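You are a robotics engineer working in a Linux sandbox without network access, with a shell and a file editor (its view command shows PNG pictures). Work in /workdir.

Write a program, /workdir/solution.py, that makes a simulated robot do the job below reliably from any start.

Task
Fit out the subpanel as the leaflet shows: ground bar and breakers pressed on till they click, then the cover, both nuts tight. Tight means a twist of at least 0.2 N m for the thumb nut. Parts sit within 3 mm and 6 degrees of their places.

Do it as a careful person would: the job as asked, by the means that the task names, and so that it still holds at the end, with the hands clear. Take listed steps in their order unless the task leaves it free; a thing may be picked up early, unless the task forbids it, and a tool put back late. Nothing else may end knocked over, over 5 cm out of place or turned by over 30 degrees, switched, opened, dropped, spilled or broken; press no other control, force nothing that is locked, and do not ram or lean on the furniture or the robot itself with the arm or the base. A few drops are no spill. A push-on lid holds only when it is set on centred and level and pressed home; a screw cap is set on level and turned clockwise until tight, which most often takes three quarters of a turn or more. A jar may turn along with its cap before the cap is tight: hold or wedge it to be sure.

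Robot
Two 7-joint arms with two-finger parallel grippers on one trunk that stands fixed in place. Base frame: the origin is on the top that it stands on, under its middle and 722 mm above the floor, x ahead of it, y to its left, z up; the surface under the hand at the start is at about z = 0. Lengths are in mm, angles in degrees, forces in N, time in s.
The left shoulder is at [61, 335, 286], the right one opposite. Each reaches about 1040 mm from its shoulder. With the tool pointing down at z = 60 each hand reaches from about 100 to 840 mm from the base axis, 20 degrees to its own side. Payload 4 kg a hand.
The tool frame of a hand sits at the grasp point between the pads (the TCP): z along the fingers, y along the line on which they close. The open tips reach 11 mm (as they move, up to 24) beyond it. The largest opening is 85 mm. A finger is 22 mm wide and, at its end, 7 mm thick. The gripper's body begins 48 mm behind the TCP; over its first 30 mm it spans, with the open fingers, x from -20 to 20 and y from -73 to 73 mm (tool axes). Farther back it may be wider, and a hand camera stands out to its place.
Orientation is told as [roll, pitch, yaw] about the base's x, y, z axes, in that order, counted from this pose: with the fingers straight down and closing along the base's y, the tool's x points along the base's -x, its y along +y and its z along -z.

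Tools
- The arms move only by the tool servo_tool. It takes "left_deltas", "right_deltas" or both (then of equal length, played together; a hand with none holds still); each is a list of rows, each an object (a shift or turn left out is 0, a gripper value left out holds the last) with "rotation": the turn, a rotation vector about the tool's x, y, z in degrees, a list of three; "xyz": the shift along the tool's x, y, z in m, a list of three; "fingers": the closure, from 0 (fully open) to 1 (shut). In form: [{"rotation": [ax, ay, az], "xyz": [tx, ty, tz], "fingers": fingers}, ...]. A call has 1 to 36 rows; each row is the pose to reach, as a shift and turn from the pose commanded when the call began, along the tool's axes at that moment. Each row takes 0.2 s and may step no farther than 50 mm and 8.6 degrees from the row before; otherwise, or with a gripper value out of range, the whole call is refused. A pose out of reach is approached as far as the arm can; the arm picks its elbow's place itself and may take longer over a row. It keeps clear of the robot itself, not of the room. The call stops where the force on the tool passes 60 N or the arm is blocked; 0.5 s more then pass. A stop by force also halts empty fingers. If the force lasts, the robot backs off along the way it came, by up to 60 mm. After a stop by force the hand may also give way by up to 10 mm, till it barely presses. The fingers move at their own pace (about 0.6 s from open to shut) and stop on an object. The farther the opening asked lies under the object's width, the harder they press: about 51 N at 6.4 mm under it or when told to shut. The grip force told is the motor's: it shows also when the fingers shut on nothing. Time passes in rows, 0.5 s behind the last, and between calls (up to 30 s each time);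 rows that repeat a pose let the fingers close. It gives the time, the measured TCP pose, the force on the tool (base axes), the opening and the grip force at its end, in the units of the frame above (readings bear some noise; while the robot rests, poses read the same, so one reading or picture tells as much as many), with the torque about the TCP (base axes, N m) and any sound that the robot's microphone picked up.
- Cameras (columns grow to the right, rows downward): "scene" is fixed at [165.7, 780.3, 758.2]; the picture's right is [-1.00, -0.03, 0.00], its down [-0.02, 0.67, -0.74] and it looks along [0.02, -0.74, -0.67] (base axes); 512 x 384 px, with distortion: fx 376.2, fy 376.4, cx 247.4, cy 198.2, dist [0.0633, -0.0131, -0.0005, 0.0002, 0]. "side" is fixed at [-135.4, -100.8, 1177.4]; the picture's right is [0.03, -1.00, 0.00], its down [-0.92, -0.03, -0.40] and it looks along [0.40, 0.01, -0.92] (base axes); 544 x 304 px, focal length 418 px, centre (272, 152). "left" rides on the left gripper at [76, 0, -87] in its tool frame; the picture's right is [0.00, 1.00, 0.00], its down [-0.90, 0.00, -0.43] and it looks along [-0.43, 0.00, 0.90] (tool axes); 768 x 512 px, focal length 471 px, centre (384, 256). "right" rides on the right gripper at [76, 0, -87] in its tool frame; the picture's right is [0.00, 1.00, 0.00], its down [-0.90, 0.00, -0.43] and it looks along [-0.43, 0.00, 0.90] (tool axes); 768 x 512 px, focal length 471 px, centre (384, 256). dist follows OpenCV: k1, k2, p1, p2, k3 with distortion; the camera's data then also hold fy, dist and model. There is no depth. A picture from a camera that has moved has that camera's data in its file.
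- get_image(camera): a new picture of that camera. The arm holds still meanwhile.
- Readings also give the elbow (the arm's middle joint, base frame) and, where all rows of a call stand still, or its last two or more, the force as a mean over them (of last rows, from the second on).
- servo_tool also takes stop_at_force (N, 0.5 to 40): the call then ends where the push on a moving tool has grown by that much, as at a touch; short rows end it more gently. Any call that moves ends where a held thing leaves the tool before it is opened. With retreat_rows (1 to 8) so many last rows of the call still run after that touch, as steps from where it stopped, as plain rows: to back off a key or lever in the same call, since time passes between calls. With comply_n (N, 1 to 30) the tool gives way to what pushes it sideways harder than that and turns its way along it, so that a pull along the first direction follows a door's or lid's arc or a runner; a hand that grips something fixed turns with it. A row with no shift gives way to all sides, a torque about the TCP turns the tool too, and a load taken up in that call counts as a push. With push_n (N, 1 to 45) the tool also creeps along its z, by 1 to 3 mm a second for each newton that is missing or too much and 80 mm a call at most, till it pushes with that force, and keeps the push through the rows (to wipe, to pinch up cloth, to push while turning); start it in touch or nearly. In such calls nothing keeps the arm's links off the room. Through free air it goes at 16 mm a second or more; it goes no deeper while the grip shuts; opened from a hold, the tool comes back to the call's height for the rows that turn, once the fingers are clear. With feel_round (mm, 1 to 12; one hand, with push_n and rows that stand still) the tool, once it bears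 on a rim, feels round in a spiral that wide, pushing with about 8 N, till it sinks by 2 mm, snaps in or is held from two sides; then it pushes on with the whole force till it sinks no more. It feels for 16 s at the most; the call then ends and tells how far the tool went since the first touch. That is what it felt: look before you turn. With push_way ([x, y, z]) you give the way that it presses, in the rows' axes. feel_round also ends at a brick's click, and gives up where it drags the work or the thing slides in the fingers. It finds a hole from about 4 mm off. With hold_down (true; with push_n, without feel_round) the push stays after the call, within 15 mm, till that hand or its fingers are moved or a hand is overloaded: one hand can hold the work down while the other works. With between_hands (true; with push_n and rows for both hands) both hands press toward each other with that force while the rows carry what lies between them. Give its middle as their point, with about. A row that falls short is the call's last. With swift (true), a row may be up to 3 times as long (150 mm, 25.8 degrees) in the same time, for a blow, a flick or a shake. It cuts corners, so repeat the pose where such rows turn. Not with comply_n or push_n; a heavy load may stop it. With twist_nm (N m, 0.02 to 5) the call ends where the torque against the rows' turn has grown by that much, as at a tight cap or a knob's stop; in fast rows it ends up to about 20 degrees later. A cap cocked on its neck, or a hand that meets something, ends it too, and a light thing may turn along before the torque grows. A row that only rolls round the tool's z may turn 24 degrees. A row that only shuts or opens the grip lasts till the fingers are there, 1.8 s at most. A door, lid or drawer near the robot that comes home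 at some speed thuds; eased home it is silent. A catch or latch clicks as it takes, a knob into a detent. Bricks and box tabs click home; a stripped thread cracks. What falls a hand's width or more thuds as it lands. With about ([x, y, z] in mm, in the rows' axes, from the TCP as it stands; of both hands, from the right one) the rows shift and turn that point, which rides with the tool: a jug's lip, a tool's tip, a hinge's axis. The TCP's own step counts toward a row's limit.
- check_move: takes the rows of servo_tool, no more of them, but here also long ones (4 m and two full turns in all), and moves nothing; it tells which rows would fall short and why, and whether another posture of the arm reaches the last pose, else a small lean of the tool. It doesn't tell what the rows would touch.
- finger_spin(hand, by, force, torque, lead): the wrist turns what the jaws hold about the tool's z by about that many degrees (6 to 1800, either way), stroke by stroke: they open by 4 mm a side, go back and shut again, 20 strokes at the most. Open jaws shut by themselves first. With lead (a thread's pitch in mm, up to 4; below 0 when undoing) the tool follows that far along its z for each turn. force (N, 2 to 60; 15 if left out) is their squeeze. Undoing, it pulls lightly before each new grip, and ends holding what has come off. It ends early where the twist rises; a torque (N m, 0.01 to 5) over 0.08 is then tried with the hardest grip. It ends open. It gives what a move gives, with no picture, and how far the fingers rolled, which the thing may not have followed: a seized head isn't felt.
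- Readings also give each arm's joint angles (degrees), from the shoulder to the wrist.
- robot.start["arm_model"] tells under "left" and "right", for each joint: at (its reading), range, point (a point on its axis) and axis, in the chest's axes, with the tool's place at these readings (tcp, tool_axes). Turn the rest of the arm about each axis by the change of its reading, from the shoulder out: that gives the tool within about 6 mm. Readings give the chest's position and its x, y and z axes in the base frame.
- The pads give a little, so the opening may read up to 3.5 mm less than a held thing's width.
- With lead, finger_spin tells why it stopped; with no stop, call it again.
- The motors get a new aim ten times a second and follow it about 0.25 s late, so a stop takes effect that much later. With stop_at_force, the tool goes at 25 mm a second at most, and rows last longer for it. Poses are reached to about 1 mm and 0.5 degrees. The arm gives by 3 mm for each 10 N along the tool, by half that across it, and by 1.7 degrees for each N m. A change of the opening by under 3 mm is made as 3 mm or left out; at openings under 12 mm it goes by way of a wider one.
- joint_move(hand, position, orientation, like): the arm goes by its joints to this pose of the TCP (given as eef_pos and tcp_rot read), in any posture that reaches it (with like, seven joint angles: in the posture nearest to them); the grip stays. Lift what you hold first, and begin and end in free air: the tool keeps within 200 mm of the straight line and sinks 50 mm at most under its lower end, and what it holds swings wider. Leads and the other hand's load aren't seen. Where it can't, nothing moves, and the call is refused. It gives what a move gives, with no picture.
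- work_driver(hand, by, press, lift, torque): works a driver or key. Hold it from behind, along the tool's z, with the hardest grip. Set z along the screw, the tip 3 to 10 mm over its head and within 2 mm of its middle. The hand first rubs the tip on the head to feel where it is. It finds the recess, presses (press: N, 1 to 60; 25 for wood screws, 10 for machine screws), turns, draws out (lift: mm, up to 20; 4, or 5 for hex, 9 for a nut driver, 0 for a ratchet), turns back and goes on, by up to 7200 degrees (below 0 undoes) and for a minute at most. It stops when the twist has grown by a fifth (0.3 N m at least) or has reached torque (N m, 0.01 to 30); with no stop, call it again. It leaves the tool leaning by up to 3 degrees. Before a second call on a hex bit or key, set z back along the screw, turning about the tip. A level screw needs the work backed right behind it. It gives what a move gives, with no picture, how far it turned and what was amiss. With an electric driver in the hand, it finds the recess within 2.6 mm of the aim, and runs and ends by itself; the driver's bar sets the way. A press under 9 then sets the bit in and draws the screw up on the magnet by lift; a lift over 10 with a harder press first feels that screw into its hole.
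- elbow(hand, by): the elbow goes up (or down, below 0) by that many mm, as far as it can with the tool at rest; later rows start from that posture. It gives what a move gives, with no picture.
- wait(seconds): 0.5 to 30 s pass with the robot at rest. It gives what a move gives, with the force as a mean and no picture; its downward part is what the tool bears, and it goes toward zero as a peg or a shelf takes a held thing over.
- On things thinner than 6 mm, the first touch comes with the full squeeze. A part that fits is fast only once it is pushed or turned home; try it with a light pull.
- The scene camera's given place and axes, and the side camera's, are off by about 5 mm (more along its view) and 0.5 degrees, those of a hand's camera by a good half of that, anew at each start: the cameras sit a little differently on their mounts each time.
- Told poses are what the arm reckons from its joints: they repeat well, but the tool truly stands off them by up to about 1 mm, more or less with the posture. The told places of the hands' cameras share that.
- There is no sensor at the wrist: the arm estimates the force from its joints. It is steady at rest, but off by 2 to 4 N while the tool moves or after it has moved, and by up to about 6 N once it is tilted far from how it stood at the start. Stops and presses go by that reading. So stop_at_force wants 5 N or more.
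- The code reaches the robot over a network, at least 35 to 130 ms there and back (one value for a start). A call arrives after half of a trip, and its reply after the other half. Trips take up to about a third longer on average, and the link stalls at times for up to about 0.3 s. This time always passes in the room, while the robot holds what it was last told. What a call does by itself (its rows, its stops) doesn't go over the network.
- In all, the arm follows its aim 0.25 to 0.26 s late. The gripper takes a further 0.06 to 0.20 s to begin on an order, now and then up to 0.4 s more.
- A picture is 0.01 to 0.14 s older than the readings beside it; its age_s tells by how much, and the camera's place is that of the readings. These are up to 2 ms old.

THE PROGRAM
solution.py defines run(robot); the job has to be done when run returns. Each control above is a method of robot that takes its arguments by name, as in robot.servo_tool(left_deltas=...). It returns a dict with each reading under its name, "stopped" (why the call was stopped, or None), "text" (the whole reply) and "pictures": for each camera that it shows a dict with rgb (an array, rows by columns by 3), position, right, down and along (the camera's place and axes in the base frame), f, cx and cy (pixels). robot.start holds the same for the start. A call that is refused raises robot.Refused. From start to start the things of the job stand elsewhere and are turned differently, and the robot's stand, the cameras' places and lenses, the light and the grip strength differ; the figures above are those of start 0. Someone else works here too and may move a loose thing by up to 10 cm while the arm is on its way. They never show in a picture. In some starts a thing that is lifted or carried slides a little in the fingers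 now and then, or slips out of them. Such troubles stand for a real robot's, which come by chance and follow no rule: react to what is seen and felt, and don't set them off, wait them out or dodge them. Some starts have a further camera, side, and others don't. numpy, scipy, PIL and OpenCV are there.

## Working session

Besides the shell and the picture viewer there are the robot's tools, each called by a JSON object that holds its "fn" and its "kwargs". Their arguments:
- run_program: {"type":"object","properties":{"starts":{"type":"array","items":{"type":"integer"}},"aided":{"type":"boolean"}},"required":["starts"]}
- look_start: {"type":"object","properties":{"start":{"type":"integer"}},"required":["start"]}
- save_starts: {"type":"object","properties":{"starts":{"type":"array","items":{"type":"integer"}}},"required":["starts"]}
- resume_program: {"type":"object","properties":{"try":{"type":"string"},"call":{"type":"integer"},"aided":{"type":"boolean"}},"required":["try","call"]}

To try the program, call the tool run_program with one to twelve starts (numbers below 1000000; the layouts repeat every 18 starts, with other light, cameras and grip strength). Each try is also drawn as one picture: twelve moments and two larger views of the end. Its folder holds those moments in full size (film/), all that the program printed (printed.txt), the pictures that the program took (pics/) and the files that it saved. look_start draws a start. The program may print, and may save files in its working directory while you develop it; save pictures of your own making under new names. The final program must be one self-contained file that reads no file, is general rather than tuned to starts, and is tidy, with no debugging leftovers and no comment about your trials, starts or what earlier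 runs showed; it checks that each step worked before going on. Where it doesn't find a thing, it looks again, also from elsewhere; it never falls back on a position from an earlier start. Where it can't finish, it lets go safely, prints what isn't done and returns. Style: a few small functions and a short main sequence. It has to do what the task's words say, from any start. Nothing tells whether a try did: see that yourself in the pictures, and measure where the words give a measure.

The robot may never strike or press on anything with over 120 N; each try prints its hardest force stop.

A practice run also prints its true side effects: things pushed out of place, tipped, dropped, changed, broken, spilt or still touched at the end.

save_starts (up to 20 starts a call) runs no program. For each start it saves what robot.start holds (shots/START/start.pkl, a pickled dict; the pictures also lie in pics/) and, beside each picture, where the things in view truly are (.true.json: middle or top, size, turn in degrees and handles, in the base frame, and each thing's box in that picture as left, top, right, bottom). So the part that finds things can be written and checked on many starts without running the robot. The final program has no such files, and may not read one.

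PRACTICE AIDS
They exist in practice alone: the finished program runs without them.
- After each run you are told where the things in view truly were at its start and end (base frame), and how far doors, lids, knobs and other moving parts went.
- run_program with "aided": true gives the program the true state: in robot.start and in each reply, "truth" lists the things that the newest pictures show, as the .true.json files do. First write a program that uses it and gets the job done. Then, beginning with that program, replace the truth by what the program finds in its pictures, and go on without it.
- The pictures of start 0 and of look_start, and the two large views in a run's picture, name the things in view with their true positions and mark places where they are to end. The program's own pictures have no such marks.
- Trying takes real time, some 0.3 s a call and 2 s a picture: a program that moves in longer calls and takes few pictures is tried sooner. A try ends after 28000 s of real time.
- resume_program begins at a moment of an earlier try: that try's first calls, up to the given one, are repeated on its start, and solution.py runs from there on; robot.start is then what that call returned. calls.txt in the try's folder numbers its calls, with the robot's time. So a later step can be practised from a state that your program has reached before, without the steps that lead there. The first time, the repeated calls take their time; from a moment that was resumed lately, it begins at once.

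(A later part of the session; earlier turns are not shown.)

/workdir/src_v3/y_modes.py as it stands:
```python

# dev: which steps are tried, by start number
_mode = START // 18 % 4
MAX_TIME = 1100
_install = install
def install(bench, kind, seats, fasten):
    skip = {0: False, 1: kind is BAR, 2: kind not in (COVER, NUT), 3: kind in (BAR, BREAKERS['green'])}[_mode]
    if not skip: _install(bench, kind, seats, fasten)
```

```bash
cd /workdir; cat src/f_hand.py src/g_bench.py
```

```text
# ---------------------------------------------------------------- moving a hand

HOVER = 105                                 # height of a carried thing's underside
TIGHT = .3                                  # N m


class Hand:
    """One arm with its gripper and its camera."""

    def __init__(self, robot, side, readings, sounds):
        self.robot, self.side, self.readings, self.sounds = robot, side, readings, sounds
        self.arm = Arm(robot.start['arm_model'][side], robot.start['chest position'])
        self.aim = self.pose
        self.mount = np.eye(4)              # the camera's true place against its told one
        self.box = None                     # the box's place as this arm reckons it
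        self.held = None                    # the thing in the fingers, placed in the tool's frame
        self.planned = None                 # the grasp by which it was taken

    @property
    def pose(self):
        roll, pitch, yaw = self.readings[self.side + '_tcp_rot']
        return pose(*self.readings[self.side + '_eef_pos'], yaw, pitch, roll) @ DOWN

    @property
    def angles(self):
        return np.array(self.readings[self.side + '_joint angles'], float)

    @property
    def width(self):
        return float(np.clip(self.readings[self.side + '_width'], 0, FULL_OPEN))

    @property
    def force(self):
        return np.array(self.readings[self.side + '_contact_force'], float)

    def grasp(self):
        """The grasp as it truly is."""
        return Grasp(inv(self.held.place), self.width)

    def solids(self):
        return self.arm.links(self.angles) + placed(PALM + fingers(self.width), self.pose)

    def call(self, control, **arguments):
        try:
            reply = getattr(self.robot, control)(**arguments)
        except self.robot.Refused as refusal:
            raise Refusal(f'{control} was refused: {refusal}') from None
        self.readings.update(reply)
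        self.sounds.update(re.findall(r'\w+', ' '.join(re.findall('heard:(.*)', reply['text']))))
        if self.held and control != 'get_image' and 'left the tool' in (reply['stopped'] or ''):
            self.aim = self.pose
            raise Setback(f'the {self.held.kind.name} slipped out')
        return reply

    def servo(self, rows, **options):
        return self.call('servo_tool', **{self.side + '_deltas': rows}, **options)

    def open(self, width):
        closure = float(np.clip(1 - width / FULL_OPEN, 0, 1))
        self.servo([{'fingers': closure}] * 2)

    def slide(self, target, stride=20, **options):
        """Moves the tool in a straight line, by so many mm a row."""
        start, step = self.aim, step_between(self.aim, target)
        count = int(min(36, max(norm(step[:3]) / stride, norm(step[3:]) / 5) + 1))
        rows = [{'xyz': (part[:3] / 1000).tolist(), 'rotation': part[3:].tolist()}
                for part in np.linspace(0, step, count + 1)[1:]]
        reply = self.servo(rows, **options)
        self.aim = target
        if reply['stopped'] and "on the row's line" in reply['stopped']:
            gone = step_between(start, self.pose)
            self.aim = start @ screw(step * np.clip(gone @ step / (step @ step + 1e-9), 0, 1))
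        elif reply['stopped']:
            self.aim = self.pose
        return reply

    def reach(self, target, **options):
        """A straight move that has to arrive."""
        stopped = self.slide(target, **options)['stopped']
        if stopped or norm(step_between(self.pose, target)) > 6:
            raise Setback(f'the {self.side} hand did not arrive: {stopped or "it fell short"}')

    def rise(self):
        """Goes straight up till the fingers and what they hold are clear of the bench's things."""
        solids = placed(fingers(self.width) + (self.held.solids() if self.held else []), self.pose)
        lowest = min(rings[..., 2].min() for rings, _ in solids)
        if lowest < HOVER - 5:
            self.slide(pose(z=HOVER - lowest) @ self.pose, stride=10)

    def settle(self, target):
        """Takes out what the held thing lags sideways behind the place aimed at."""
        for _ in range(4):
            lag = (target - self.pose @ self.held.place)[:2, 3]
            if not .3 < norm(lag) < 5:
                return
            self.slide(pose(*.8 * lag) @ self.aim)

    def bear_down(self, **options):
        """Follows the held thing down with a light push, till it bears."""
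        self.servo([{}] * 2, push_n=10, push_way=(-self.aim[2, :3]).tolist(), **options)
        self.aim = self.pose

    def swing(self, centre, degrees):
        """Screws clockwise about the upright through a point till the twist rises; returns how far it got."""
        start, down = self.aim, -self.aim[2, :3]
        rows = [{'xyz': (down * part * THREAD / 360 / 1000).tolist(), 'rotation': (down * part).tolist()}
                for part in np.linspace(0, degrees, abs(degrees) // 8 + 2)[1:]]
        stopped = self.servo(rows, about=at(inv(start), centre).tolist(), twist_nm=TIGHT)['stopped']
        self.aim = self.pose if stopped else swung(start, centre, degrees, THREAD)
        return step_between(start, self.aim)[3:] @ down

    def height_over(self, place):
        """How far the held thing is above this place."""
        return self.pose[2, 3] - (place @ inv(self.held.place))[2, 3]

    def travel(self, stops):
        """Moves by the joints through the stops, in pieces short enough to be taken straight."""
        for start, end in zip(stops, stops[1:]):
            for angles in np.linspace(start, end, int(np.abs(end - start).max() / 55) + 2)[1:]:
                target = self.arm.tool_pose(angles)
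                rpy = Rotation.from_matrix((target @ DOWN)[:3, :3]).as_euler('xyz', degrees=True)
                reply = self.call('joint_move', hand=self.side, position=target[:3, 3].tolist(),
                                  orientation=rpy.tolist(), like=angles.tolist())
                self.aim = self.pose if reply['stopped'] else target
                if reply['stopped']:
                    raise Setback(f'the {self.side} arm was stopped: {reply["stopped"]}')

    def strain(self, angles):
        """How awkward each row of joint angles is."""
        return np.abs(angles[:, [0, 2, 4]]) @ [.5, .7, .4] + 3 * np.maximum(15 - self.arm.leeway(angles), 0)

    def effort(self, angles):
        """A rank for rows of joint angles: a short way there, and an easy posture."""
        way = np.abs(angles - self.angles)
        return .4 * way.max(1) + .1 * way.sum(1) + self.strain(angles)

# ---------------------------------------------------------------- knowing the bench

NEAR_ROOM = np.array([(x, side * y) for x, y in ((540, 252), (312, 480), (-300, 480)) for side in (-1, 1)])
SURVEY = [(330, 130), (680, 160), (380, 520), (60, 560), (40, 140)]     # mirrored for the right hand
ROUND_BOX = [((100, 30), 400, 90), ((-90, -30), 250, 180), ((-100, 30), 400, 270), ((90, -30), 250, 0)]
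ASKEW_MATCH, FAIR_MATCH, GOOD_MATCH, SURE_MATCH = .3, .42, .52, .62


class Thing:
    def __init__(self, kind, place, score=1., askew=False):
        self.kind, self.place, self.score = kind, place, score
        self.askew = askew                  # it does not lie flat on the bench

    @property
    def middle(self):
        return at(self.place, self.kind.model.middle)

    def solids(self):
        return placed(self.kind.hull, self.place)


def solids_of(things):
    return [solid for thing in things for solid in thing.solids()]


def walls_round(points, yaws):
    """Walls, facing these ways, round points on the bench."""
    return [block(((points @ pose(yaw=yaw)[:2, 0]).max(), 3000), 3000, 3000, place=pose(yaw=yaw)) for yaw in yaws]


def camera_tools(target, distance, lean):
    """Tool poses from which the camera looks at the target, leaning by so much."""
    return [pose(*target, yaw=bearing, pitch=lean) @ pose(z=distance) @ DOWN @ pose(yaw=roll) @ inv(CAMERA)
            for bearing, roll in product(range(0, 360, 30), (0, 90, 180, 270) if lean else (0,))]


class Bench:
    """The two hands, and what they have seen."""

    def __init__(self, robot, parts):
        readings, self.sounds = dict(robot.start), Counter()
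        self.hands = [Hand(robot, side, readings, self.sounds) for side in ('left', 'right')]
        self.misses = Counter()             # tries to take a part since the last that worked, by hand and grasp
        self.wanted = list(parts)           # the kinds of the parts that are not fitted yet
        self.loose, self.fitted, self.leaflet = [], [], []
        self.top = None                     # corners of the bench top
        self.walls = walls_round(NEAR_ROOM, range(0, 360, 45))
        self.clues = []                     # points near which parts went missing
        self.rest = []                      # the room that the cover's rest may take
        self.box = None
        self.faults = []                    # what is not as it should be

    def other(self, hand):
        return self.hands[hand is self.hands[0]]

    def latched(self):
        """How many parts have clicked in and not popped out again."""
        return self.sounds['snap'] + self.sounds['click'] - self.sounds['pop']

    def spots(self, margin, spacing=30):
        """A grid of points on the bench top, so far from its edges."""
        grid = product(range(-90, 1000, spacing), range(-810, 900, spacing))
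        return np.array([(x, y, 8.) for x, y in grid if cv2.pointPolygonTest(self.top, (x, y), True) > margin])

    def fixtures(self, inside=False):
        box = [] if self.box is None else placed(BOX.hull if inside else CLOSED_BOX, self.box)
        return self.leaflet + box + solids_of(self.fitted)

    def in_box(self, thing):
        return bool((np.abs(at(inv(self.box), thing.middle)[:2]) < (145, 85)).all())

    def obstacles(self, without=None, inside=False):
        loose = solids_of(thing for thing in self.loose if thing is not without)
        return MAST + self.walls + self.fixtures(inside) + loose

    def space(self, hand):
        """The room for long moves, which keep well above the bench."""
        floor = block(3000, 3000, 290 if self.box is None else 55)
        obstacles = self.obstacles() + self.other(hand).solids() + [floor]
        return Space(hand.arm, obstacles, hand.width, hand.held.solids() if hand.held else ())

    def go(self, hand, postures):
        """Moves the arm to the easiest of these postures to which there is a way."""
        space = self.space(hand)
        for posture in postures[np.argsort(hand.effort(postures))][:3]:
            for detour in range(3):
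                if not (stops := space.route(hand.angles, posture, detour)):
                    break
                with suppress(Refusal):
                    return hand.travel(stops)
        raise Impasse(f'the {hand.side} arm found no free way')

    def park(self, hand):
        if np.abs(hand.angles - REST_POSTURE)[:6].max() > 15:
            self.go(hand, np.r_[REST_POSTURE[:6], np.clip(hand.angles[6], -120, 120)][None])

    def picture(self, hand):
        picture = hand.call('get_image', camera=hand.side)['pictures'][hand.side]
        in_the_way = MAST + self.other(hand).solids() + hand.arm.links(hand.angles)[:3]
        return View(picture, hand, in_the_way + placed(fingers(hand.width), hand.pose))

    def view_of(self, hand, target, distance, heading=None):
        """A picture of the target, with the camera standing out toward the heading; or None."""
        self.park(self.other(hand))
        if hand.width < FULL_OPEN - 5:
            hand.open(FULL_OPEN)
        space = self.space(hand)
        for lean in (0, 15, 30, 42):
            tools = [tool for tool in camera_tools(target, distance / np.cos(np.radians(lean)), lean)
                     if tool[2, 2] < -.4 and (heading is None or at(pose(yaw=-heading), tool[:3, 0])[0] > .6)]
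            postures = np.vstack([np.zeros((0, 7))] + [hand.arm.postures(tool) for tool in tools])
            if len(postures) and (room := space.room(postures)).max() > 10:
                with suppress(Setback):
                    self.go(hand, postures[room > 10])
                    return self.picture(hand)
        return None

    def recognise(self, view):
        """Brings the loose things up to date: checks those known, looks for others, returns those seen."""
        view = view.behind(self.fixtures())
        seen = [thing for thing in list(self.loose) if thing.askew or self.confirm(view, thing)]
        view = view.behind(solids_of(thing for thing in seen if thing.score > SURE_MATCH and thing.kind is not NUT))
        for kind in dict.fromkeys(self.wanted):
            for pixel in view.blobs(kind.labels, *kind.areas):
                place, score = kind.find_at(view, pixel)
                thing = Thing(kind, place, score)
                if score > GOOD_MATCH and outline(view, kind.model, place)[4] > .55 and not self.in_box(thing):
                    seen.append(self.admit(thing, seen))
        return [thing for thing in self.loose if thing in seen]

    def confirm(self, view, thing):
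        """Refines a known thing's place if the view shows it; forgets it if the view shows bare bench."""
        kind = thing.kind
        if outline(view, kind.model, thing.place)[4] > .3:
            view = view.behind(solids_of(other for other in self.loose if other is not thing))
            if outline(view, kind.model, thing.place)[4] > .55:
                place, score = kind.match(view, thing.place)
                if score > FAIR_MATCH:
                    thing.place, thing.score = place, score
                    return True
            if bare(view, kind.model, thing.place):
                self.lose(thing)
        return False

    def lose(self, thing):
        self.loose.remove(thing)
        self.clues.append(thing.middle)

    def doubt(self, thing):
        """Forgets a thing that lay askew, as no later picture would correct its place."""
        if thing.askew:
            self.lose(thing)

    def admit(self, new, seen):
        """Takes in a thing just found, unless a better match lies there; returns it as it is kept."""
        rivals = [thing for thing in self.loose if norm(thing.middle - new.middle) < 35]
        if any(new.score < min(thing.score, 1 if thing in seen else SURE_MATCH) + .05 for thing in rivals):
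            return None
        kept = next((thing for thing in rivals if thing.kind is new.kind), new)
        kept.place, kept.score, kept.askew = new.place, new.score, new.askew
        self.loose = [thing for thing in self.loose if thing not in rivals] + [kept]
        if new.kind is COVER and not self.rest:
            self.rest = [peg(*new.middle[:2], 250, (0, 30))]
        return kept

    def missing(self):
        return list(Counter(self.wanted) - Counter(thing.kind for thing in self.loose))

    def recognise_askew(self, views, kind):
        """Looks for one thing of this kind that lies in the box, on it or against something."""
        known, tried, best = Body(MAST + solids_of(self.loose + self.fitted)), [], (None, ASKEW_MATCH)
        for point in crossings(views, kind.labels, kind.areas):
            if known.distance(point) > 0 and all(norm(point - other) > 10 for other in tried):
                tried.append(point)
                place, score = kind.find_askew([view for view in views if view.shows(*view.project(point[None]))], point)
                if score > best[1] and known.distance(at(place, kind.model.middle)) > 3:
                    best = place, score
        if best[0] is not None:
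            self.loose.append(Thing(kind, best[0], GOOD_MATCH, askew=True))

    def inspect(self, point, sides):
        """Looks for the missing parts round a point, from so many sides."""
        views = []
        for bearing in range(0, 360, 360 // sides):
            target = at(pose(*point[:2], yaw=bearing), (80 * (sides > 1), 0, 0))
            for hand in sorted(self.hands, key=lambda hand: abs(norm(hand.arm.shoulder - point) - 500)):
                if self.missing() and (view := self.view_of(hand, target, 400)):
                    self.recognise(view)
                    views.append(view)
                    break
        for kind in self.missing():
            self.recognise_askew(views, kind)

    def search(self, kinds):
        """Looks for missing parts where they last were, and for those of these kinds all over."""
        clues, self.clues = self.clues[::-1][:3], []
        for clue in clues:
            self.inspect(clue, 3)
        lacking = set(kinds) - {thing.kind for thing in self.loose}
        middle = self.box[:3, 3]
        spots = sorted(self.spots(0, 230), key=lambda spot: norm(spot - (clues + [middle])[0]))
        stations = [(middle, 3)] * bool(clues) + [(spot, 1) for spot in spots] * bool(clues or lacking or kinds[1:])
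        for point, sides in stations + [(spot, 3) for spot in [middle] + spots] * bool(lacking):
            if set(kinds) & set(self.missing()):
                self.inspect(point, sides)

    def survey(self):
        """Looks over the bench from high up, and finds the box, the leaflet and the parts."""
        for hand in self.hands:
            hand.reach(pose(z=max(0, 400 - hand.pose[2, 3])) @ hand.pose)
        views, boxes = [], []
        for heading in (None, 90, 270):
            for (hand, side), (x, y) in product(zip(self.hands, (1, -1)), SURVEY):
                if view := self.view_of(hand, (x, side * y, 0), 520, heading):
                    views.append(view)
                    boxes += [BOX.find_at(view, pixel) for pixel in view.blobs(BOX.labels, *BOX.areas)]
            self.box, score = max(boxes, key=lambda match: match[1], default=(None, 0))
            if score > GOOD_MATCH:
                break
            self.box = None
        else:
            raise Setback('the box was not found')
        self.top = find_top(views)
        yaw = np.degrees(np.arctan2(self.box[1, 0], self.box[0, 0]))
        self.walls = walls_round(np.vstack([NEAR_ROOM, self.top]), yaw + np.arange(0, 360, 90))
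        self.leaflet = placed(LEAFLET, find_leaflet([view.behind(self.fixtures()) for view in views], self.box))
        views = [view for hand in self.hands for view in self.calibrate(hand)] + views
        for view in views[::-1]:
            self.recognise(view)

    def calibrate(self, hand):
        """Measures the camera's mount and the box together, from pictures all round the box."""
        views = []
        for swing in (0, 45, 90):
            for (x, y), distance, heading in ROUND_BOX:
                if view := self.view_of(hand, at(self.box, (x, y, 30)), distance + swing / 2, heading + swing):
                    views.append(view)
            if len(views) > 2:
                hand.box, met, mount = fit([view.behind(self.leaflet) for view in views], BOX.model, self.box,
                                           (5, 5, .3, .05, .05, 1), None, (16, 10, 6, 4, 2, 2), (3, 3, 3, .3, .3, .3))
                if met > SURE_MATCH:
                    hand.mount = mount
                    self.box = hand.box
                    return views
        raise Setback(f'the {hand.side} camera could not measure the box')
```

```bash
cd /workdir; cat src/h_plan.py src/i_job.py
```

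```text
# ---------------------------------------------------------------- planning how to get a part to its seat

ROOMY, CRAMPED = 16, 6                      # how much wider than the thing the fingers open


class Site:
    """A place of a thing, inside the box or not, and the grasps that come at it from above there."""

    def __init__(self, kind, place, choice, spare=ROOMY, inside=False):
        self.place, self.spare, self.inside = place, spare, inside
        self.above = kind.raised(place, max(HOVER, at(place, kind.model.corners)[:, 2].min() + 30))
        self.grasps = [grasp for grasp in choice if grasp.suits(place)]
        self.thrift = spare < ROOMY         # a cramped site makes do with smaller margins

    def moved(self, shift):
        site = copy(self)
        site.place, site.above = shift @ self.place, shift @ self.above
        return site

    def opening(self, grasp):
        return min(grasp.width + self.spare, FULL_OPEN)

    def tools(self, grasp):
        """The tool's poses: gripping, lifted with the thing, and drawn back without it."""
        gripping, lifted = self.place @ grasp.tool, self.above @ grasp.tool
        back = (.6 * (gripping[2, 3] - lifted[2, 3])) * gripping[:2, 2]
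        return gripping, lifted, pose(*back) @ lifted

    def room(self, space, grasp):
        """The hand's clearance on its ways to and from the thing."""
        gripping, *ends = self.tools(grasp)
        tools = [gripping + share * (end - gripping) for end in ends for share in (.2, .5, 1)]
        return space.hand_room([gripping] + tools).min() + 4 * self.thrift


def levelled(place):
    """The place turned the least so that the thing's most upright axis stands plumb."""
    axis = np.abs(place[2, :3]).argmax()
    tilt = np.cross(place[:3, axis] * np.sign(place[2, axis]), Z)
    return frame(Rotation.from_rotvec(tilt).as_matrix() @ place[:3, :3], place[:3, 3])


def site_of(bench, thing, spare=ROOMY):
    """The site of a loose thing; the bar, which lies aslant on the bench, is taken as if it lay level."""
    kind, place = thing.kind, thing.place
    if kind is BAR and not thing.askew:
        place = levelled(place @ pose(*kind.model.middle)) @ pose(*-kind.model.middle)
    return Site(kind, place, kind.fitting + kind.carrying + kind.awkward * (spare < ROOMY), spare, bench.in_box(thing))


class Planner:
    """Finds the next move of one thing toward its seat, by way of stops on the bench if need be."""

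    def __init__(self, bench, thing, seats):
        self.bench, self.thing, self.kind = bench, thing, thing.kind
        self.seats = [Site(self.kind, seat, self.kind.fitting, CRAMPED, True) for seat in seats]
        self.around = Body(bench.obstacles(thing) + bench.rest + [hand.arm.foot for hand in bench.hands])
        self.stops = [self.stops_for(rest) for rest in self.kind.rests]
        self.space, self.option, self.solvable = map(cache, (self.space, self.option, self.solvable))

    def stops_for(self, rest):
        """Free places on the bench at which the thing can rest this way up, the handiest first."""
        site, skin = site_of(self.bench, Thing(self.kind, rest)), at(rest, self.kind.skin)
        radius = norm(skin[:, :2]).max()
        spots = self.bench.spots(.6 * radius + 60)
        room = self.around.distance(spots) - radius
        reach = np.array([norm((spots - hand.arm.shoulder)[:, :2]) for hand in self.bench.hands])
        rank = np.abs(reach - 450).clip(80).sum(0) / 2 + norm(spots - self.thing.middle) / 5 - 3 * room.clip(None, 80)
        chosen, sites = [], []
        for spot in spots[np.argsort(rank)[:300]]:
            if len(chosen) < 8 and all(norm(spot - other) > 100 for other in chosen):
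                shifts = [pose(*spot[:2], yaw=yaw) for yaw in (0, 90, 180, 270, 45, 135, 225, 315)]
                free = [site.moved(shift) for shift in shifts if self.around.distance(at(shift, skin)).min() > 20]
                chosen, sites = chosen + [spot] * bool(free), sites + free
        return sites

    def space(self, hand, opening, inside):
        parked = self.bench.other(hand).arm.links(REST_POSTURE)
        return Space(hand.arm, self.bench.obstacles(self.thing, inside) + parked, opening)

    def option(self, hand, site, grasp):
        """What it costs to use the grasp at the site (or inf), and the postures lifted and drawn back."""
        space, tools = self.space(hand, site.opening(grasp), site.inside), site.tools(grasp)
        postures = hand.arm.postures(tools[0])
        if len(postures) and (room := site.room(space, grasp)) > 0:
            arm_room, ends, needed = space.arm_room(postures), [], 5 - 13 * site.thrift
            good = arm_room > needed
            for tool in tools[1:]:
                angles, reached = hand.arm.follow(postures, tool)
                ends.append(angles)
                good &= reached & (np.abs(angles - postures).max(1) < 45)
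                if good.any():
                    arm_room = np.minimum(arm_room, space.arm_room(angles))
                    good &= arm_room > needed
            if good.any():
                lean = np.degrees(np.arccos(np.clip(-tools[0][2, 2], -1, 1)))
                cost = (hand.strain(postures) + 2 * np.maximum(50 - arm_room, 0))[good].min()
                return cost + lean ** 2 / 40 + 8 * max(0, 6 - room), ends[0][good], ends[1][good]
        return np.inf, None, None

    def moves(self, site, stops_left, lean):
        """Yields cost, hand, grasp and end of the moves from the site that lead on to the seat, if there is one."""
        for ends in self.stops if stops_left else [self.seats]:
            shared = [grasp for grasp in site.grasps if ends and grasp.suits(ends[0].place)
                      and (stops_left or grasp in self.kind.fitting and grasp.lean <= lean)]
            takes = [(hand, grasp) for hand, grasp in product(self.bench.hands, shared)
                     if not stops_left or self.option(hand, site, grasp)[0] < np.inf]
            for end in ends if takes else ():
                if not (stops_left and self.seats) or self.solvable(end, stops_left - 1, lean):
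                    for hand, grasp in takes:
                        if (cost := self.option(hand, end, grasp)[0]) < np.inf:
                            if (cost := cost + self.option(hand, site, grasp)[0]) < np.inf:
                                yield cost, hand, grasp, end

    def solvable(self, site, stops_left, lean):
        return next(self.moves(site, stops_left, lean), None)

    def least_lean(self):
        """How far from upright the tool has to lean at the seat."""
        leans = (grasp.lean for seat in self.seats for grasp in seat.grasps for hand in self.bench.hands
                 if self.option(hand, seat, grasp)[0] < np.inf)
        return min(leans, default=0)

    def next_move(self, stops, spare):
        """The best of the first moves found with so many stops: cost, hand, grasp, start and end; or None."""
        site, lean, moves = site_of(self.bench, self.thing, spare), self.least_lean(), []
        untried = (move for move in self.moves(site, stops, lean) if self.bench.misses[move[1:3]] < 2)
        for cost, hand, grasp, end in islice(untried, 30):
            cost += self.solvable(end, stops - 1, lean)[0] if stops and self.seats else 0
            moves.append((cost + 100 * self.bench.misses[hand, grasp], hand, grasp, site, end))
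        return min(moves, key=lambda move: move[0], default=None)

# ---------------------------------------------------------------- handling a part

def look_at_held(bench, hand):
    """Measures how the thing sits in the fingers, in which it can slide and swing."""
    view, held, tool = bench.picture(hand), hand.held, hand.pose
    model, slips = held.kind.model, np.array([3, 1, 3, 2, 5, 2])
    place, met, _ = fit([view], model, tool @ held.place, slips * [.1, 1, .1, .3, .1, .3], tool, (10, 6, 3))
    if met < .78 or norm(at(place, model.middle) - at(tool @ held.place, model.middle)) > 2.5:
        fits = [fit([view], model, tool @ pose(x, 0, z, pitch=swing) @ held.place, slips, tool, (20, 12, 6, 3))
                for x, z, swing in product((-12, -6, 0, 6, 12), (0, 7), (-12, 0, 12))]
        outward = [found for found in fits if (inv(tool) @ found[0] @ inv(held.place))[2, 3] > -3]
        place, met, _ = max([(place, met + .06, None)] + outward, key=lambda found: found[1])
    if met < .38:
        raise Setback(f'the {held.kind.name} cannot be made out in the fingers')
    held.place = inv(tool) @ place


def look_again(bench, hand, thing, postures):
    """Goes to a posture above the thing and makes sure that it still lies there."""
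    planned = thing.place
    bench.go(hand, postures)
    if thing not in bench.recognise(bench.picture(hand)) and thing in bench.loose:
        view = bench.view_of(hand, thing.middle, 330)
        if view and thing not in bench.recognise(view) and thing in bench.loose:
            bench.lose(thing)
        bench.go(hand, postures)
    if thing not in bench.loose or norm(step_between(planned, thing.place)) > 20:
        raise Setback(f'the {thing.kind.name} does not lie as expected')


def pick(bench, hand, thing, grasp, spare):
    """Takes the thing from above, and lifts it."""
    site, name = site_of(bench, thing, spare), thing.kind.name
    gripping, lifted, back = site.tools(grasp)
    bench.misses[hand, grasp] += 1
    if site.room(Space(hand.arm, bench.obstacles(thing, site.inside), site.opening(grasp)), grasp) < -2:
        raise Setback(f'there is no room to take the {name} this way')
    hand.open(site.opening(grasp))
    hand.reach(back)
    hand.slide(gripping, stride=5, stop_at_force=10)
    if norm(step_between(hand.pose, gripping)) < 4:
        hand.open(0)
    if abs(hand.width - grasp.width) > 4.5:
        hand.open(site.opening(grasp))
        bench.doubt(thing)
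        raise Setback(f'the fingers missed the {name}')
    bench.loose.remove(thing)
    hand.held, hand.planned = Thing(thing.kind, inv(hand.pose) @ thing.place), grasp
    hand.reach(lifted, stride=12)
    bench.misses.clear()
    look_at_held(bench, hand)


def lower(hand, place, pauses):
    """Lowers the held thing to the place till it bears, truing it up at the heights given."""
    tool = place @ inv(hand.held.place)
    hand.reach(pose(z=hand.height_over(place)) @ tool)
    height = hand.aim[2, 3] - tool[2, 3]
    for pause in [pause for pause in pauses if pause < height] + [-4]:
        if hand.slide(pose(z=pause - height) @ hand.aim, stride=4 if pause > 0 else 2, stop_at_force=8)['stopped']:
            return
        height = pause
        if pause > 0:
            hand.settle(place)


def draw_back(hand, kind, grasp):
    """Takes the open hand away from a thing that it held by this grasp."""
    hand.slide(Site(kind, hand.pose @ inv(grasp.tool), []).tools(grasp)[2], stride=10)


def let_go(hand, spare):
    """Takes the push off the held thing, opens and draws back."""
    hand.slide(pose(z=hand.pose[2, 3] - hand.aim[2, 3]) @ hand.aim)
    kind, grasp, hand.held = hand.held.kind, hand.grasp(), None
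    hand.open(hand.width + spare)
    draw_back(hand, kind, grasp)


def set_down(bench, hand, place):
    look_at_held(bench, hand)
    lower(hand, place, (12,))
    if hand.height_over(place) > 7:
        bench.rest.append(peg(*place[:2, 3], 30, (0, 30)))
        raise Setback('something is in the way on the bench')
    bench.loose.append(Thing(hand.held.kind, place))
    let_go(hand, ROOMY)


def insert(bench, hand, seat, proud):
    """Brings the held part down onto its seat, or to so many mm above it; feels for the way if it catches."""
    start = hand.pose
    for _ in range(3):
        look_at_held(bench, hand)
        lower(hand, seat, (66, 19))
        for feeling in ({}, {'feel_round': 2}, {}, {'feel_round': 3}):
            if hand.height_over(seat) > proud:
                hand.bear_down(**feeling)
        if hand.height_over(seat) <= proud:
            return
        hand.reach(pose(z=start[2, 3] - hand.aim[2, 3]) @ hand.aim)
    raise Setback(f'the {hand.held.kind.name} does not go into its place')


def press(bench, hand, latched):
    """Presses straight down, harder and harder, till so many parts are latched."""
    resting = hand.force
    for _ in range(12):
        if bench.latched() < latched and hand.force[2] < 50:
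            hand.slide(pose(*.08 * (hand.force - resting)[:2], -2.2) @ hand.aim, stride=1.5)


def press_home(bench, hand, seat):
    latched, sounds = bench.latched(), bench.sounds.copy()
    insert(bench, hand, seat, 5.5)
    press(bench, hand, latched + 1)
    if not {'snap', 'click'} & set(bench.sounds - sounds):
        raise Setback(f'the {hand.held.kind.name} did not click')
    let_go(hand, CRAMPED)


def press_again(bench, thing, latched):
    """Presses on a fitted part with shut fingers."""
    site = Site(thing.kind, thing.place, thing.kind.pressing)
    for grasp, hand in product(site.grasps, bench.hands):
        above = site.tools(grasp)[1]
        if len(postures := hand.arm.postures(above)) and len(hand.arm.postures(site.tools(grasp)[0])):
            bench.park(bench.other(hand))
            hand.open(0)
            bench.go(hand, postures)
            hand.slide(pose(z=-3) @ site.tools(grasp)[0], stride=4, stop_at_force=8)
            press(bench, hand, latched)
            return hand.reach(above)


def secure(bench):
    """If a part was heard to pop out, presses on the fitted ones, those near the latest first."""
    parts = [thing for thing in bench.fitted if thing.kind.pressing]
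    covered = any(thing.kind is COVER for thing in bench.fitted)
    for thing in sorted(parts, key=lambda thing: norm(thing.middle - bench.fitted[-1].middle)):
        if bench.latched() < len(parts) and not (covered and thing.kind is BAR):
            press_again(bench, thing, len(parts))
    if bench.latched() < len(parts):
        bench.sounds['pop'] -= len(parts) - bench.latched()
        bench.faults.append('a part popped out and did not click in again')


def lay_on(bench, hand, seat):
    insert(bench, hand, seat, 3)
    let_go(hand, CRAMPED)


NUT_RUN = 1700                              # a nut that binds before it has turned so far is not down
NUT_WIDTH, NUT_CLEAR = 26, 34


def swing_room(hand, space, tool, centre, way):
    """How far the tool can swing about a stud: clockwise if the way is 1, the other way if it is -1."""
    angles = hand.angles[None]
    for degrees in range(0, 100, 10):
        angles, reached = hand.arm.follow(angles, swung(tool, centre, way * degrees))
        if not reached[0] or space.room(angles)[0] < 0:
            return degrees - 10
    return degrees


def plan_strokes(bench, hand, centre):
    """Where the strokes on a nut begin, and their length; the fingertips stay above the breakers' noses."""
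    space = Space(hand.arm, MAST + bench.walls + bench.leaflet + bench.other(hand).solids(), NUT_CLEAR)
    closing, plans = unit(hand.pose[:3, 1] * [1, 1, 0]), []
    for lean in range(-15, 16, 5):
        tool = grasp_pair(centre + 11 * Z, closing, turn(closing, lean) @ -Z, NUT_WIDTH, lean)[0].tool
        ahead, behind = (swing_room(hand, space, tool, centre, way) for way in (1, -1))
        span = min(ahead + behind, 120)
        start = swung(tool, centre, -(behind - (ahead + behind - span) / 2))
        plans.append((min(span, 80) - 3 * abs(lean), start, span))
    return max(plans, key=lambda plan: plan[0])[1:]


def wind(hand, centre, start, span, most):
    """Turns a nut stroke by stroke, by so many degrees at most; returns after how many it stalls, or inf."""
    turned = stalls = 0
    while turned < most and stalls < 4:
        hand.reach(start)
        hand.open(0)
        if abs(hand.width - NUT_WIDTH) > 4.5:
            raise Setback('the thumb nut is not on its stud')
        gone = abs(hand.swing(centre, span))
        hand.open(NUT_CLEAR)
        turned, stalls = turned + gone, (stalls + 1) * (gone < min(40, abs(span) - 1))
    return turned if stalls == 4 else np.inf


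def screw_on(bench, hand, seat):
    """Sets the nut on its stud and turns it tight; one that binds too early is backed off and started anew."""
    insert(bench, hand, seat, 10)
    centre = seat[:3, 3]
    start, span = plan_strokes(bench, hand, centre)
    if span < 30:
        raise Setback('there is no room to turn the thumb nut')
    hand.held = None
    hand.open(NUT_CLEAR)
    hand.aim = hand.pose
    for _ in range(3):
        if NUT_RUN < (turned := wind(hand, centre, start, span, 3000)) < np.inf:
            break
        if turned <= NUT_RUN:
            wind(hand, centre, swung(start, centre, span), -span, NUT_RUN + 360)
    else:
        bench.faults.append('a thumb nut is not tight')
    hand.rise()


# ---------------------------------------------------------------- the job

STEPS = ([(BAR, [pose(0, 50, 2.5, yaw) for yaw in (0, 180)], press_home)]
         + [(BREAKERS[colour], [pose(np.mean(slot_span(slot)), -26, 16)], press_home)
            for slot, colour in SLOT_COLOURS.items()]
         + [(COVER, [pose(z=66)], lay_on)]
         + [(NUT, [pose(side * STUD_X, 0, 68)], screw_on) for side in (-1, 1)])


def choose(bench, kind, seats):
    """A planner and its next move: for the handiest part of this kind, or else for a thing in its way."""
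    parts = sorted((thing for thing in bench.loose if thing.kind is kind),
                   key=lambda thing: norm(thing.middle - bench.box[:3, 3]))
    parts = [part for part in parts if part.askew] or parts
    planners = [Planner(bench, part, [bench.box @ seat for seat in seats]) for part in parts]
    for spare, stops, planner in product((ROOMY, CRAMPED + 2), range(4), planners):
        if move := planner.next_move(stops, spare):
            return planner, move
    for part in parts:
        for thing in sorted(bench.loose, key=lambda thing: norm(thing.middle - part.middle))[1:]:
            if norm(thing.middle - part.middle) < 130 and thing.kind is not COVER:
                if move := (planner := Planner(bench, thing, [])).next_move(1, ROOMY):
                    return planner, move
        bench.lose(part)
    raise Impasse(f'no {kind.name} can be reached' if parts else f'no {kind.name} is to be seen')


def advance(bench, kind, seats, fasten):
    """Takes a part one move on toward its seat; tells whether it is now fitted."""
    bench.search([kind])
    planner, (_, hand, grasp, site, end) = choose(bench, kind, seats)
    bench.park(bench.other(hand))
    hand.open(site.opening(grasp))
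    look_again(bench, hand, planner.thing, planner.option(hand, site, grasp)[2])
    pick(bench, hand, planner.thing, grasp, site.spare)
    postures, seated = planner.option(hand, end, hand.grasp())[1], end in planner.seats
    if postures is None and seated:
        raise Setback(f'the {kind.name} sits askew in the fingers')
    bench.go(hand, planner.option(hand, end, grasp)[1] if postures is None else postures)
    if seated:
        seat = hand.box @ inv(bench.box) @ end.place
        fasten(bench, hand, seat)
        bench.fitted.append(Thing(kind, seat))
        bench.wanted.remove(kind)
    else:
        set_down(bench, hand, end.place)
    return seated


def put_aside(bench, hand):
    """Sets the held thing down on a free spot of the bench, or where it is if none can be reached."""
    planner = Planner(bench, Thing(hand.held.kind, hand.pose @ hand.held.place), [])
    options = (planner.option(hand, site, grasp)[1] for grasp in (hand.grasp(), hand.planned)
               for sites in planner.stops for site in sites if grasp.suits(site.place))
    for postures in islice((postures for postures in options if postures is not None), 3):
        with suppress(Impasse):
            bench.go(hand, postures)
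            break
    hand.slide(pose(z=-hand.pose[2, 3]) @ hand.aim, stride=5, stop_at_force=8)
    bench.clues.append(hand.pose[:3, 3])
    let_go(hand, ROOMY)


def recover(bench):
    """Gets both hands empty and up in free air."""
    for hand in bench.hands * 4:
        with suppress(Setback):
            if hand.held:
                hand.open(0)
            if hand.held and hand.width < 4:
                bench.clues.append(hand.pose[:3, 3])
                hand.held = None
            hand.rise()
            if hand.held:
                put_aside(bench, hand)


def install(bench, kind, seats, fasten):
    """Fits one part, setback after setback, as long as there is hope."""
    patience, fitted = 24, False
    while patience > 0 and not any(hand.held for hand in bench.hands):
        patience -= 1
        try:
            if fitted := fitted or advance(bench, kind, seats, fasten):
                return secure(bench)
        except Setback as setback:
            print(f'Setback: {setback}.')
            patience -= 6 * isinstance(setback, Impasse)
            recover(bench)
    raise Setback(f'the {kind.name} could not be fitted')


def run(robot):
    bench = Bench(robot, [kind for kind, _, _ in STEPS])
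    try:
        bench.survey()
        bench.search(bench.wanted)
        for step in STEPS:
            install(bench, *step)
    except Setback as setback:
        recover(bench)
        bench.faults += [str(setback), 'not fitted: ' + ', '.join(kind.name for kind in bench.wanted)]
    print('Not done: ' + '; '.join(bench.faults) if bench.faults else 'The subpanel is fitted out.')
    for hand in bench.hands:
        with suppress(Setback):
            bench.park(hand)
```

```bash
cd /workdir; cat src/z_dev.py src/y_modes.py build.sh lg.sh; cat ed.py
```

```text
# ================================================================ DEV HOOKS
import warnings as _w; _w.simplefilter('ignore')
import os as _os, pickle as _pk, time as _tm, traceback as _tb, builtins as _bi
_L = open('log.txt', 'w'); _S = dict(n=0, call=0, t=0, cpu=_tm.process_time())
np.set_printoptions(suppress=True, linewidth=200)
def log(*a):
    _bi.print(f"{_S['t']:6.0f} c{_S['call']}", *[np.round(x, 2).tolist() if isinstance(x, (np.ndarray, float, np.floating)) else x for x in a], file=_L, flush=True)
def print(*a):
    log('PRINT', *a)
    if 'Setback:' not in a[0]: _bi.print(*a, _S['t'])
    else:
        _S['sb'] = _S.get('sb', 0) + 1
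        if _S['sb'] >= MAX_SETBACKS: raise _Abort('setbacks')
class _Abort(Exception): pass
MAX_SETBACKS, MAX_TIME = 14, 3600
try: START = int(_os.getcwd().split('start')[-1].split('_')[0])
except ValueError: START = 0
def _six(P): return np.r_[P[:3, 3], Rotation.from_matrix(P[:3, :3]).as_euler('xyz', degrees=True)].round(1)
_call = Hand.call
def call(self, control, **k):
    if _os.path.exists('/workdir/STOP') or _os.path.exists('STOP'): raise _Abort('stop file')
    try: r = _call(self, control, **k)
    except Setback as e:
        log('   REFUSED', self.side, str(e)[:200], self.angles.round(), np.round(k.get('like', [])), 'w', self.width); _S['call'] += 1; raise
    _S['t'] = self.readings['time_s']; _S['call'] += 1
    if _S['t'] > MAX_TIME: raise _Abort('time')
    if control == 'joint_move' and r['stopped']: log('   STOPPED at', self.angles, 'for', np.array(k['like']), r['text'][-300:].replace('\n', ' | '))
    if control != 'get_image':
        extra = [l for l in r['text'].split('\n') if 'heard' in l or 'reach' in l or 'roll' in l]
        if 'push_n' in k or control == 'finger_spin':
            extra = [l for l in r['text'].split('\n') if not re.match(r'(left|right|chest|time)[_ ]', l)]
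        log('   ', control[:5], self.side[0], _six(self.pose @ DOWN), 'F', self.force, 'T', self.readings[self.side + '_torque'][2], 'w', self.width,
            {a: b for a, b in k.items() if a in ('stop_at_force', 'feel_round', 'push_n', 'twist_nm')} or '', (r['stopped'] or '')[:170], str(extra)[:600] if extra else '')
    return r
Hand.call = call
_picture = Bench.picture
def picture(self, hand):
    v = _picture(self, hand); _S['n'] += 1
    _pk.dump(dict(side=hand.side, readings={k: x for k, x in hand.readings.items() if k not in ('pictures', 'truth', 'arm_model')}, mount=hand.mount, box=self.box, hbox=hand.box,
                  held=hand.held and (hand.held.kind.name, hand.held.place), leaflet=self.leaflet, loose=[(t.kind.name, t.place, t.score) for t in self.loose],
                  fixed=[(t.kind.name, t.place) for t in self.fitted], top=self.top, walls=self.walls, rest=self.rest), open(f"st{_S['n']:03d}.pkl", 'wb'))
    log('  pic', _S['n'], hand.side); return v
Bench.picture = picture
_recognise = Bench.recognise
def recognise(self, view):
    old = {t: t.place for t in self.loose}; r = _recognise(self, view)
    log('  seen', *[f'{t.kind.name[:4]} {t.score:.2f} d{norm(step_between(old[t], t.place)[:3]):.1f};' for t in r if t in old],
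        *[f'NEW {t.kind.name[:4]} {t.score:.2f} {t.middle.round()};' for t in self.loose if t not in old], *[f'GONE {t.kind.name[:4]} {t.middle.round()};' for t in old if t not in self.loose])
    return r
Bench.recognise = recognise
_askew = Kind.find_askew
def find_askew(self, views, point):
    r = _askew(self, views, point); log('  ASKEW', self.name[:4], len(views), point.round(), _six(r[0]), r[1]); return r
Kind.find_askew = find_askew
_inspect = Bench.inspect
def inspect(self, point, sides):
    if self.missing(): log('INSPECT', point.round(), sides, [k.name[:4] for k in self.missing()])
    _inspect(self, point, sides)
Bench.inspect = inspect
_fit = fit
def fit(*a, **k):
    r = _fit(*a, **k); _S['met'] = max(r[1], _S.get('met', 0)); return r
_calibrate = Bench.calibrate
def calibrate(self, hand):
    _S['met'] = 0; r = _calibrate(self, hand); log('CALIB', hand.side, _six(hand.box), 'mount', step_between(np.eye(4), hand.mount), _S['met'], len(r)); return r
Bench.calibrate = calibrate
_held = look_at_held
def look_at_held(bench, hand):
    old, name = hand.held.place, hand.held.kind.name[:4]; _S['met'] = 0
    try: _held(bench, hand)
    finally: log('  HELD', name, 'met', _S['met'], 'moved', step_between(np.eye(4), hand.held.place @ inv(old)).round(1))
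_choose = choose
def choose(bench, kind, seats):
    t = _tm.process_time(); P, m = r = _choose(bench, kind, seats); c, h, g, a, b = m
    ln = lambda S: int(np.degrees(np.arccos(min(1, -(S.place @ g.tool)[2, 2]))) + .5)
    log('PLAN', P.kind.name, h.side, f'w{g.width:.0f} sp{a.spare} lean {ln(a)}/{ln(b)} cost {c:.0f}', _six(a.place), '->', 'SEAT' if b.inside else '', _six(b.place), f'cpu {_tm.process_time() - t:.0f}'); return r
_lower = lower
def lower(hand, place, *a):
    _lower(hand, place, *a); log('  LOWER', hand.held.kind.name[:4], 'gap', hand.height_over(place), 'off', step_between(place, hand.pose @ hand.held.place).round(1))
_wind = wind
def wind(hand, centre, start, span, most):
    r = _wind(hand, centre, start, span, most); log('WIND', _six(start @ DOWN), span, most, r); return r
_run = run
def run(robot):
    try: _run(robot)
    except _Abort as e: log('ABORT', str(e)); _bi.print('abort', e)
    except Exception: log(_tb.format_exc()); _bi.print(_tb.format_exc()[-600:])
    log('END cpu', _tm.process_time() - _S['cpu'])

# dev: nuts only (with the cover where there is room)
MAX_TIME = 1300
_install = install
def install(bench, kind, seats, fasten):
    if kind is NUT or kind is COVER and START % 18 not in (8, 14, 17): _install(bench, kind, seats, fasten)
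def secure(bench): pass
cd /workdir; cat src/[a-i]_*.py > lib.py; if [ "$1" = final ]; then cp lib.py solution.py; else cat lib.py src/z_dev.py $@ > solution.py; fi
# lg.sh RUN_START FROM TO : log lines by call number
awk -v a=$2 -v b=$3 '{c=substr($2,2)+0; if(c>=a&&c<=b)print}' runs/$1/log.txt | sed "s/{'stop_at_force': /{/; s/the force on the tool changed by as much as was asked.*got/FORCE/; s/; the commanded pose is now the measured one//; s/, / /g; s/  */ /g" | cut -c1-${4:-170}
def sub(f,a,b):
    f='/workdir/src/'+[g for g in sorted(__import__('os').listdir('/workdir/src')) if g.startswith(f)][0]
    s=open(f).read(); assert s.count(a)==1,(f,a,s.count(a)); open(f,'w').write(s.replace(a,b))
def between(f,a,b,new):
    """replace from the start of a up to (not including) b; b=None -> end of file"""
    f='/workdir/src/'+[g for g in sorted(__import__('os').listdir('/workdir/src')) if g.startswith(f)][0]
    s=open(f).read(); assert s.count(a)==1,(f,a,s.count(a)); i=s.index(a); j=len(s) if b is None else s.index(b,i+1)
    open(f,'w').write(s[:i]+new+s[j:])
```

```bash
cd /workdir; ls runs | grep 017; for d in runs/017_start*/; do echo == $d; grep -n "LOWER" $d/log.txt | grep -E "LOWER (15 A|20 A|40 A|grou)" | awk '{ if ($7+0 > 5.5 || $6+0>5.5) print }' | cut -c1-140; done
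```

```text
017_start101
017_start103
017_start104
017_start105
017_start106
017_start107
017_start90
017_start93
017_start94
017_start95
017_start98
017_start99
== runs/017_start101/
== runs/017_start103/
== runs/017_start104/
== runs/017_start105/
== runs/017_start106/
194:   363 c153   LOWER grou gap 19.97 off [0.1, -0.8, 20.0, 0.1, -0.1, 0.1]
== runs/017_start107/
== runs/017_start90/
318:   588 c246   LOWER grou gap 56.18 off [-56.4, -0.2, 0.3, -0.0, 0.3, -0.3]
== runs/017_start93/
== runs/017_start94/
== runs/017_start95/
== runs/017_start98/
== runs/017_start99/
```

```bash
cd /workdir; cat runs/017_start101/log.txt | cut -c1-250; cat runs/017_start101/calls.txt | head -20; ls runs/017_start101
```

```text
     1 c1     servo l [538.6, -63.9, 369.9, -0.2, -0.2, 0.0] F [-1.2, 0.0, -1.0] T 0.1 w 85.0   ['left hand out of reach, approached as far as the arm can: row 4 (row 4: joint 6 at its end (1 is at the shoulder); short by 10.0 mm and 0.0 degrees)']
     1 c1 PRINT Not done: the left hand did not arrive: it fell short; not fitted: ground bar, 40 A breaker, 20 A breaker, 20 A breaker, 20 A breaker, 15 A breaker, 15 A breaker, 15 A breaker, cover, thumb nut, thumb nut
     4 c2     joint l [434.7, 123.5, 570.2, -12.2, -1.6, 43.7] F [-0.2, 0.6, 0.8] T 0.06 w 85.0   
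     6 c3     joint l [346.7, 254.7, 598.4, -15.4, -5.3, 52.6] F [0.1, -0.8, 1.8] T 0.12 w 85.0   
     8 c4     joint l [228.7, 329.0, 578.6, -17.5, -9.7, 61.5] F [-0.2, 0.9, 1.8] T 0.09 w 85.0   
    10 c5     joint r [228.7, -328.3, 578.4, -17.5, -9.9, 61.6] F [1.5, -2.3, -1.4] T 0.0 w 85.0   
    10 c5 END cpu 0.28
1 1.4 s servo_tool
2 4.1 s joint_move
3 5.9 s joint_move
4 7.5 s joint_move
5 10.4 s joint_move
calls.txt
film
film.png
log.txt
pics
printed.txt
solution.py
```

```bash
cd /workdir; for d in runs/017_start*/; do echo == $d; grep -E "LOWER (15|20|40) " $d/log.txt | awk '{ if ($7+0 > 5.5) print }' | cut -c1-140; grep -c "feel_round" $d/log.txt; done; grep -E "LOWER (15|20|40) " runs/017_start103/log.txt | head -5
```

```text
== runs/017_start101/
0
== runs/017_start103/
  1019 c495   LOWER 15 A gap 61.32 off [0.3, 0.2, 61.3, -0.0, 0.1, -0.1]
2
== runs/017_start104/
   727 c344   LOWER 20 A gap 62.63 off [-0.6, 0.4, 62.6, 0.0, 0.0, 0.1]
   760 c357   LOWER 20 A gap 61.69 off [-0.6, 0.8, 61.7, 0.2, 0.5, 0.3]
4
== runs/017_start105/
   572 c273   LOWER 20 A gap 61.46 off [0.2, 0.3, 61.5, -0.3, -0.1, -0.0]
   742 c354   LOWER 20 A gap 61.33 off [0.3, -0.1, 61.3, 0.1, -0.3, 0.2]
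  1034 c496   LOWER 15 A gap 62.39 off [0.0, 0.1, 62.4, 0.0, -0.1, -0.0]
  1160 c562   LOWER 15 A gap 6.28 off [-0.6, -0.7, 6.3, -0.1, 0.2, -0.1]
5
== runs/017_start106/
   736 c318   LOWER 20 A gap 47.39 off [-0.3, 0.1, 47.4, 0.1, 0.1, -0.2]
2
== runs/017_start107/
0
== runs/017_start90/
  1600 c747   LOWER 15 A gap 61.76 off [0.2, -0.1, 61.8, -0.2, -0.1, -0.2]
3
== runs/017_start93/
  1154 c552   LOWER 15 A gap 61.71 off [0.1, 0.1, 61.7, 0.0, -0.0, -0.1]
2
== runs/017_start94/
  1023 c482   LOWER 15 A gap 61.74 off [0.0, -0.4, 61.7, 0.2, 0.0, -0.3]
3
== runs/017_start95/
  1234 c587   LOWER 15 A gap 47.75 off [0.1, -0.1, 47.7, 0.3, 0.2, 0.1]
  1373 c636   LOWER 15 A gap 23.25 off [-0.3, -0.1, 23.3, 0.2, 0.1, -0.3]
1
== runs/017_start98/
  1067 c504   LOWER 15 A gap 61.69 off [1.3, 0.2, 61.7, -0.2, 0.1, -0.1]
1
== runs/017_start99/
  1064 c494   LOWER 15 A gap 60.82 off [-0.1, -0.2, 60.8, -0.1, -0.1, 0.2]
1
   413 c188   LOWER 40 A gap 0.3 off [0.3, 0.4, 0.1, -0.1, 0.4, 0.3]
   458 c209   LOWER 40 A gap 0.67 off [-0.3, -0.3, 0.7, -0.1, -0.2, -0.1]
   514 c240   LOWER 40 A gap 1.5 off [0.5, 0.8, 1.5, 0.2, 0.1, 0.0]
   565 c269   LOWER 20 A gap 0.66 off [-0.1, 0.1, 0.7, -0.0, -0.2, 0.2]
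   641 c305   LOWER 20 A gap 0.63 off [0.5, 1.0, 0.7, 0.0, 0.2, -0.1]
```

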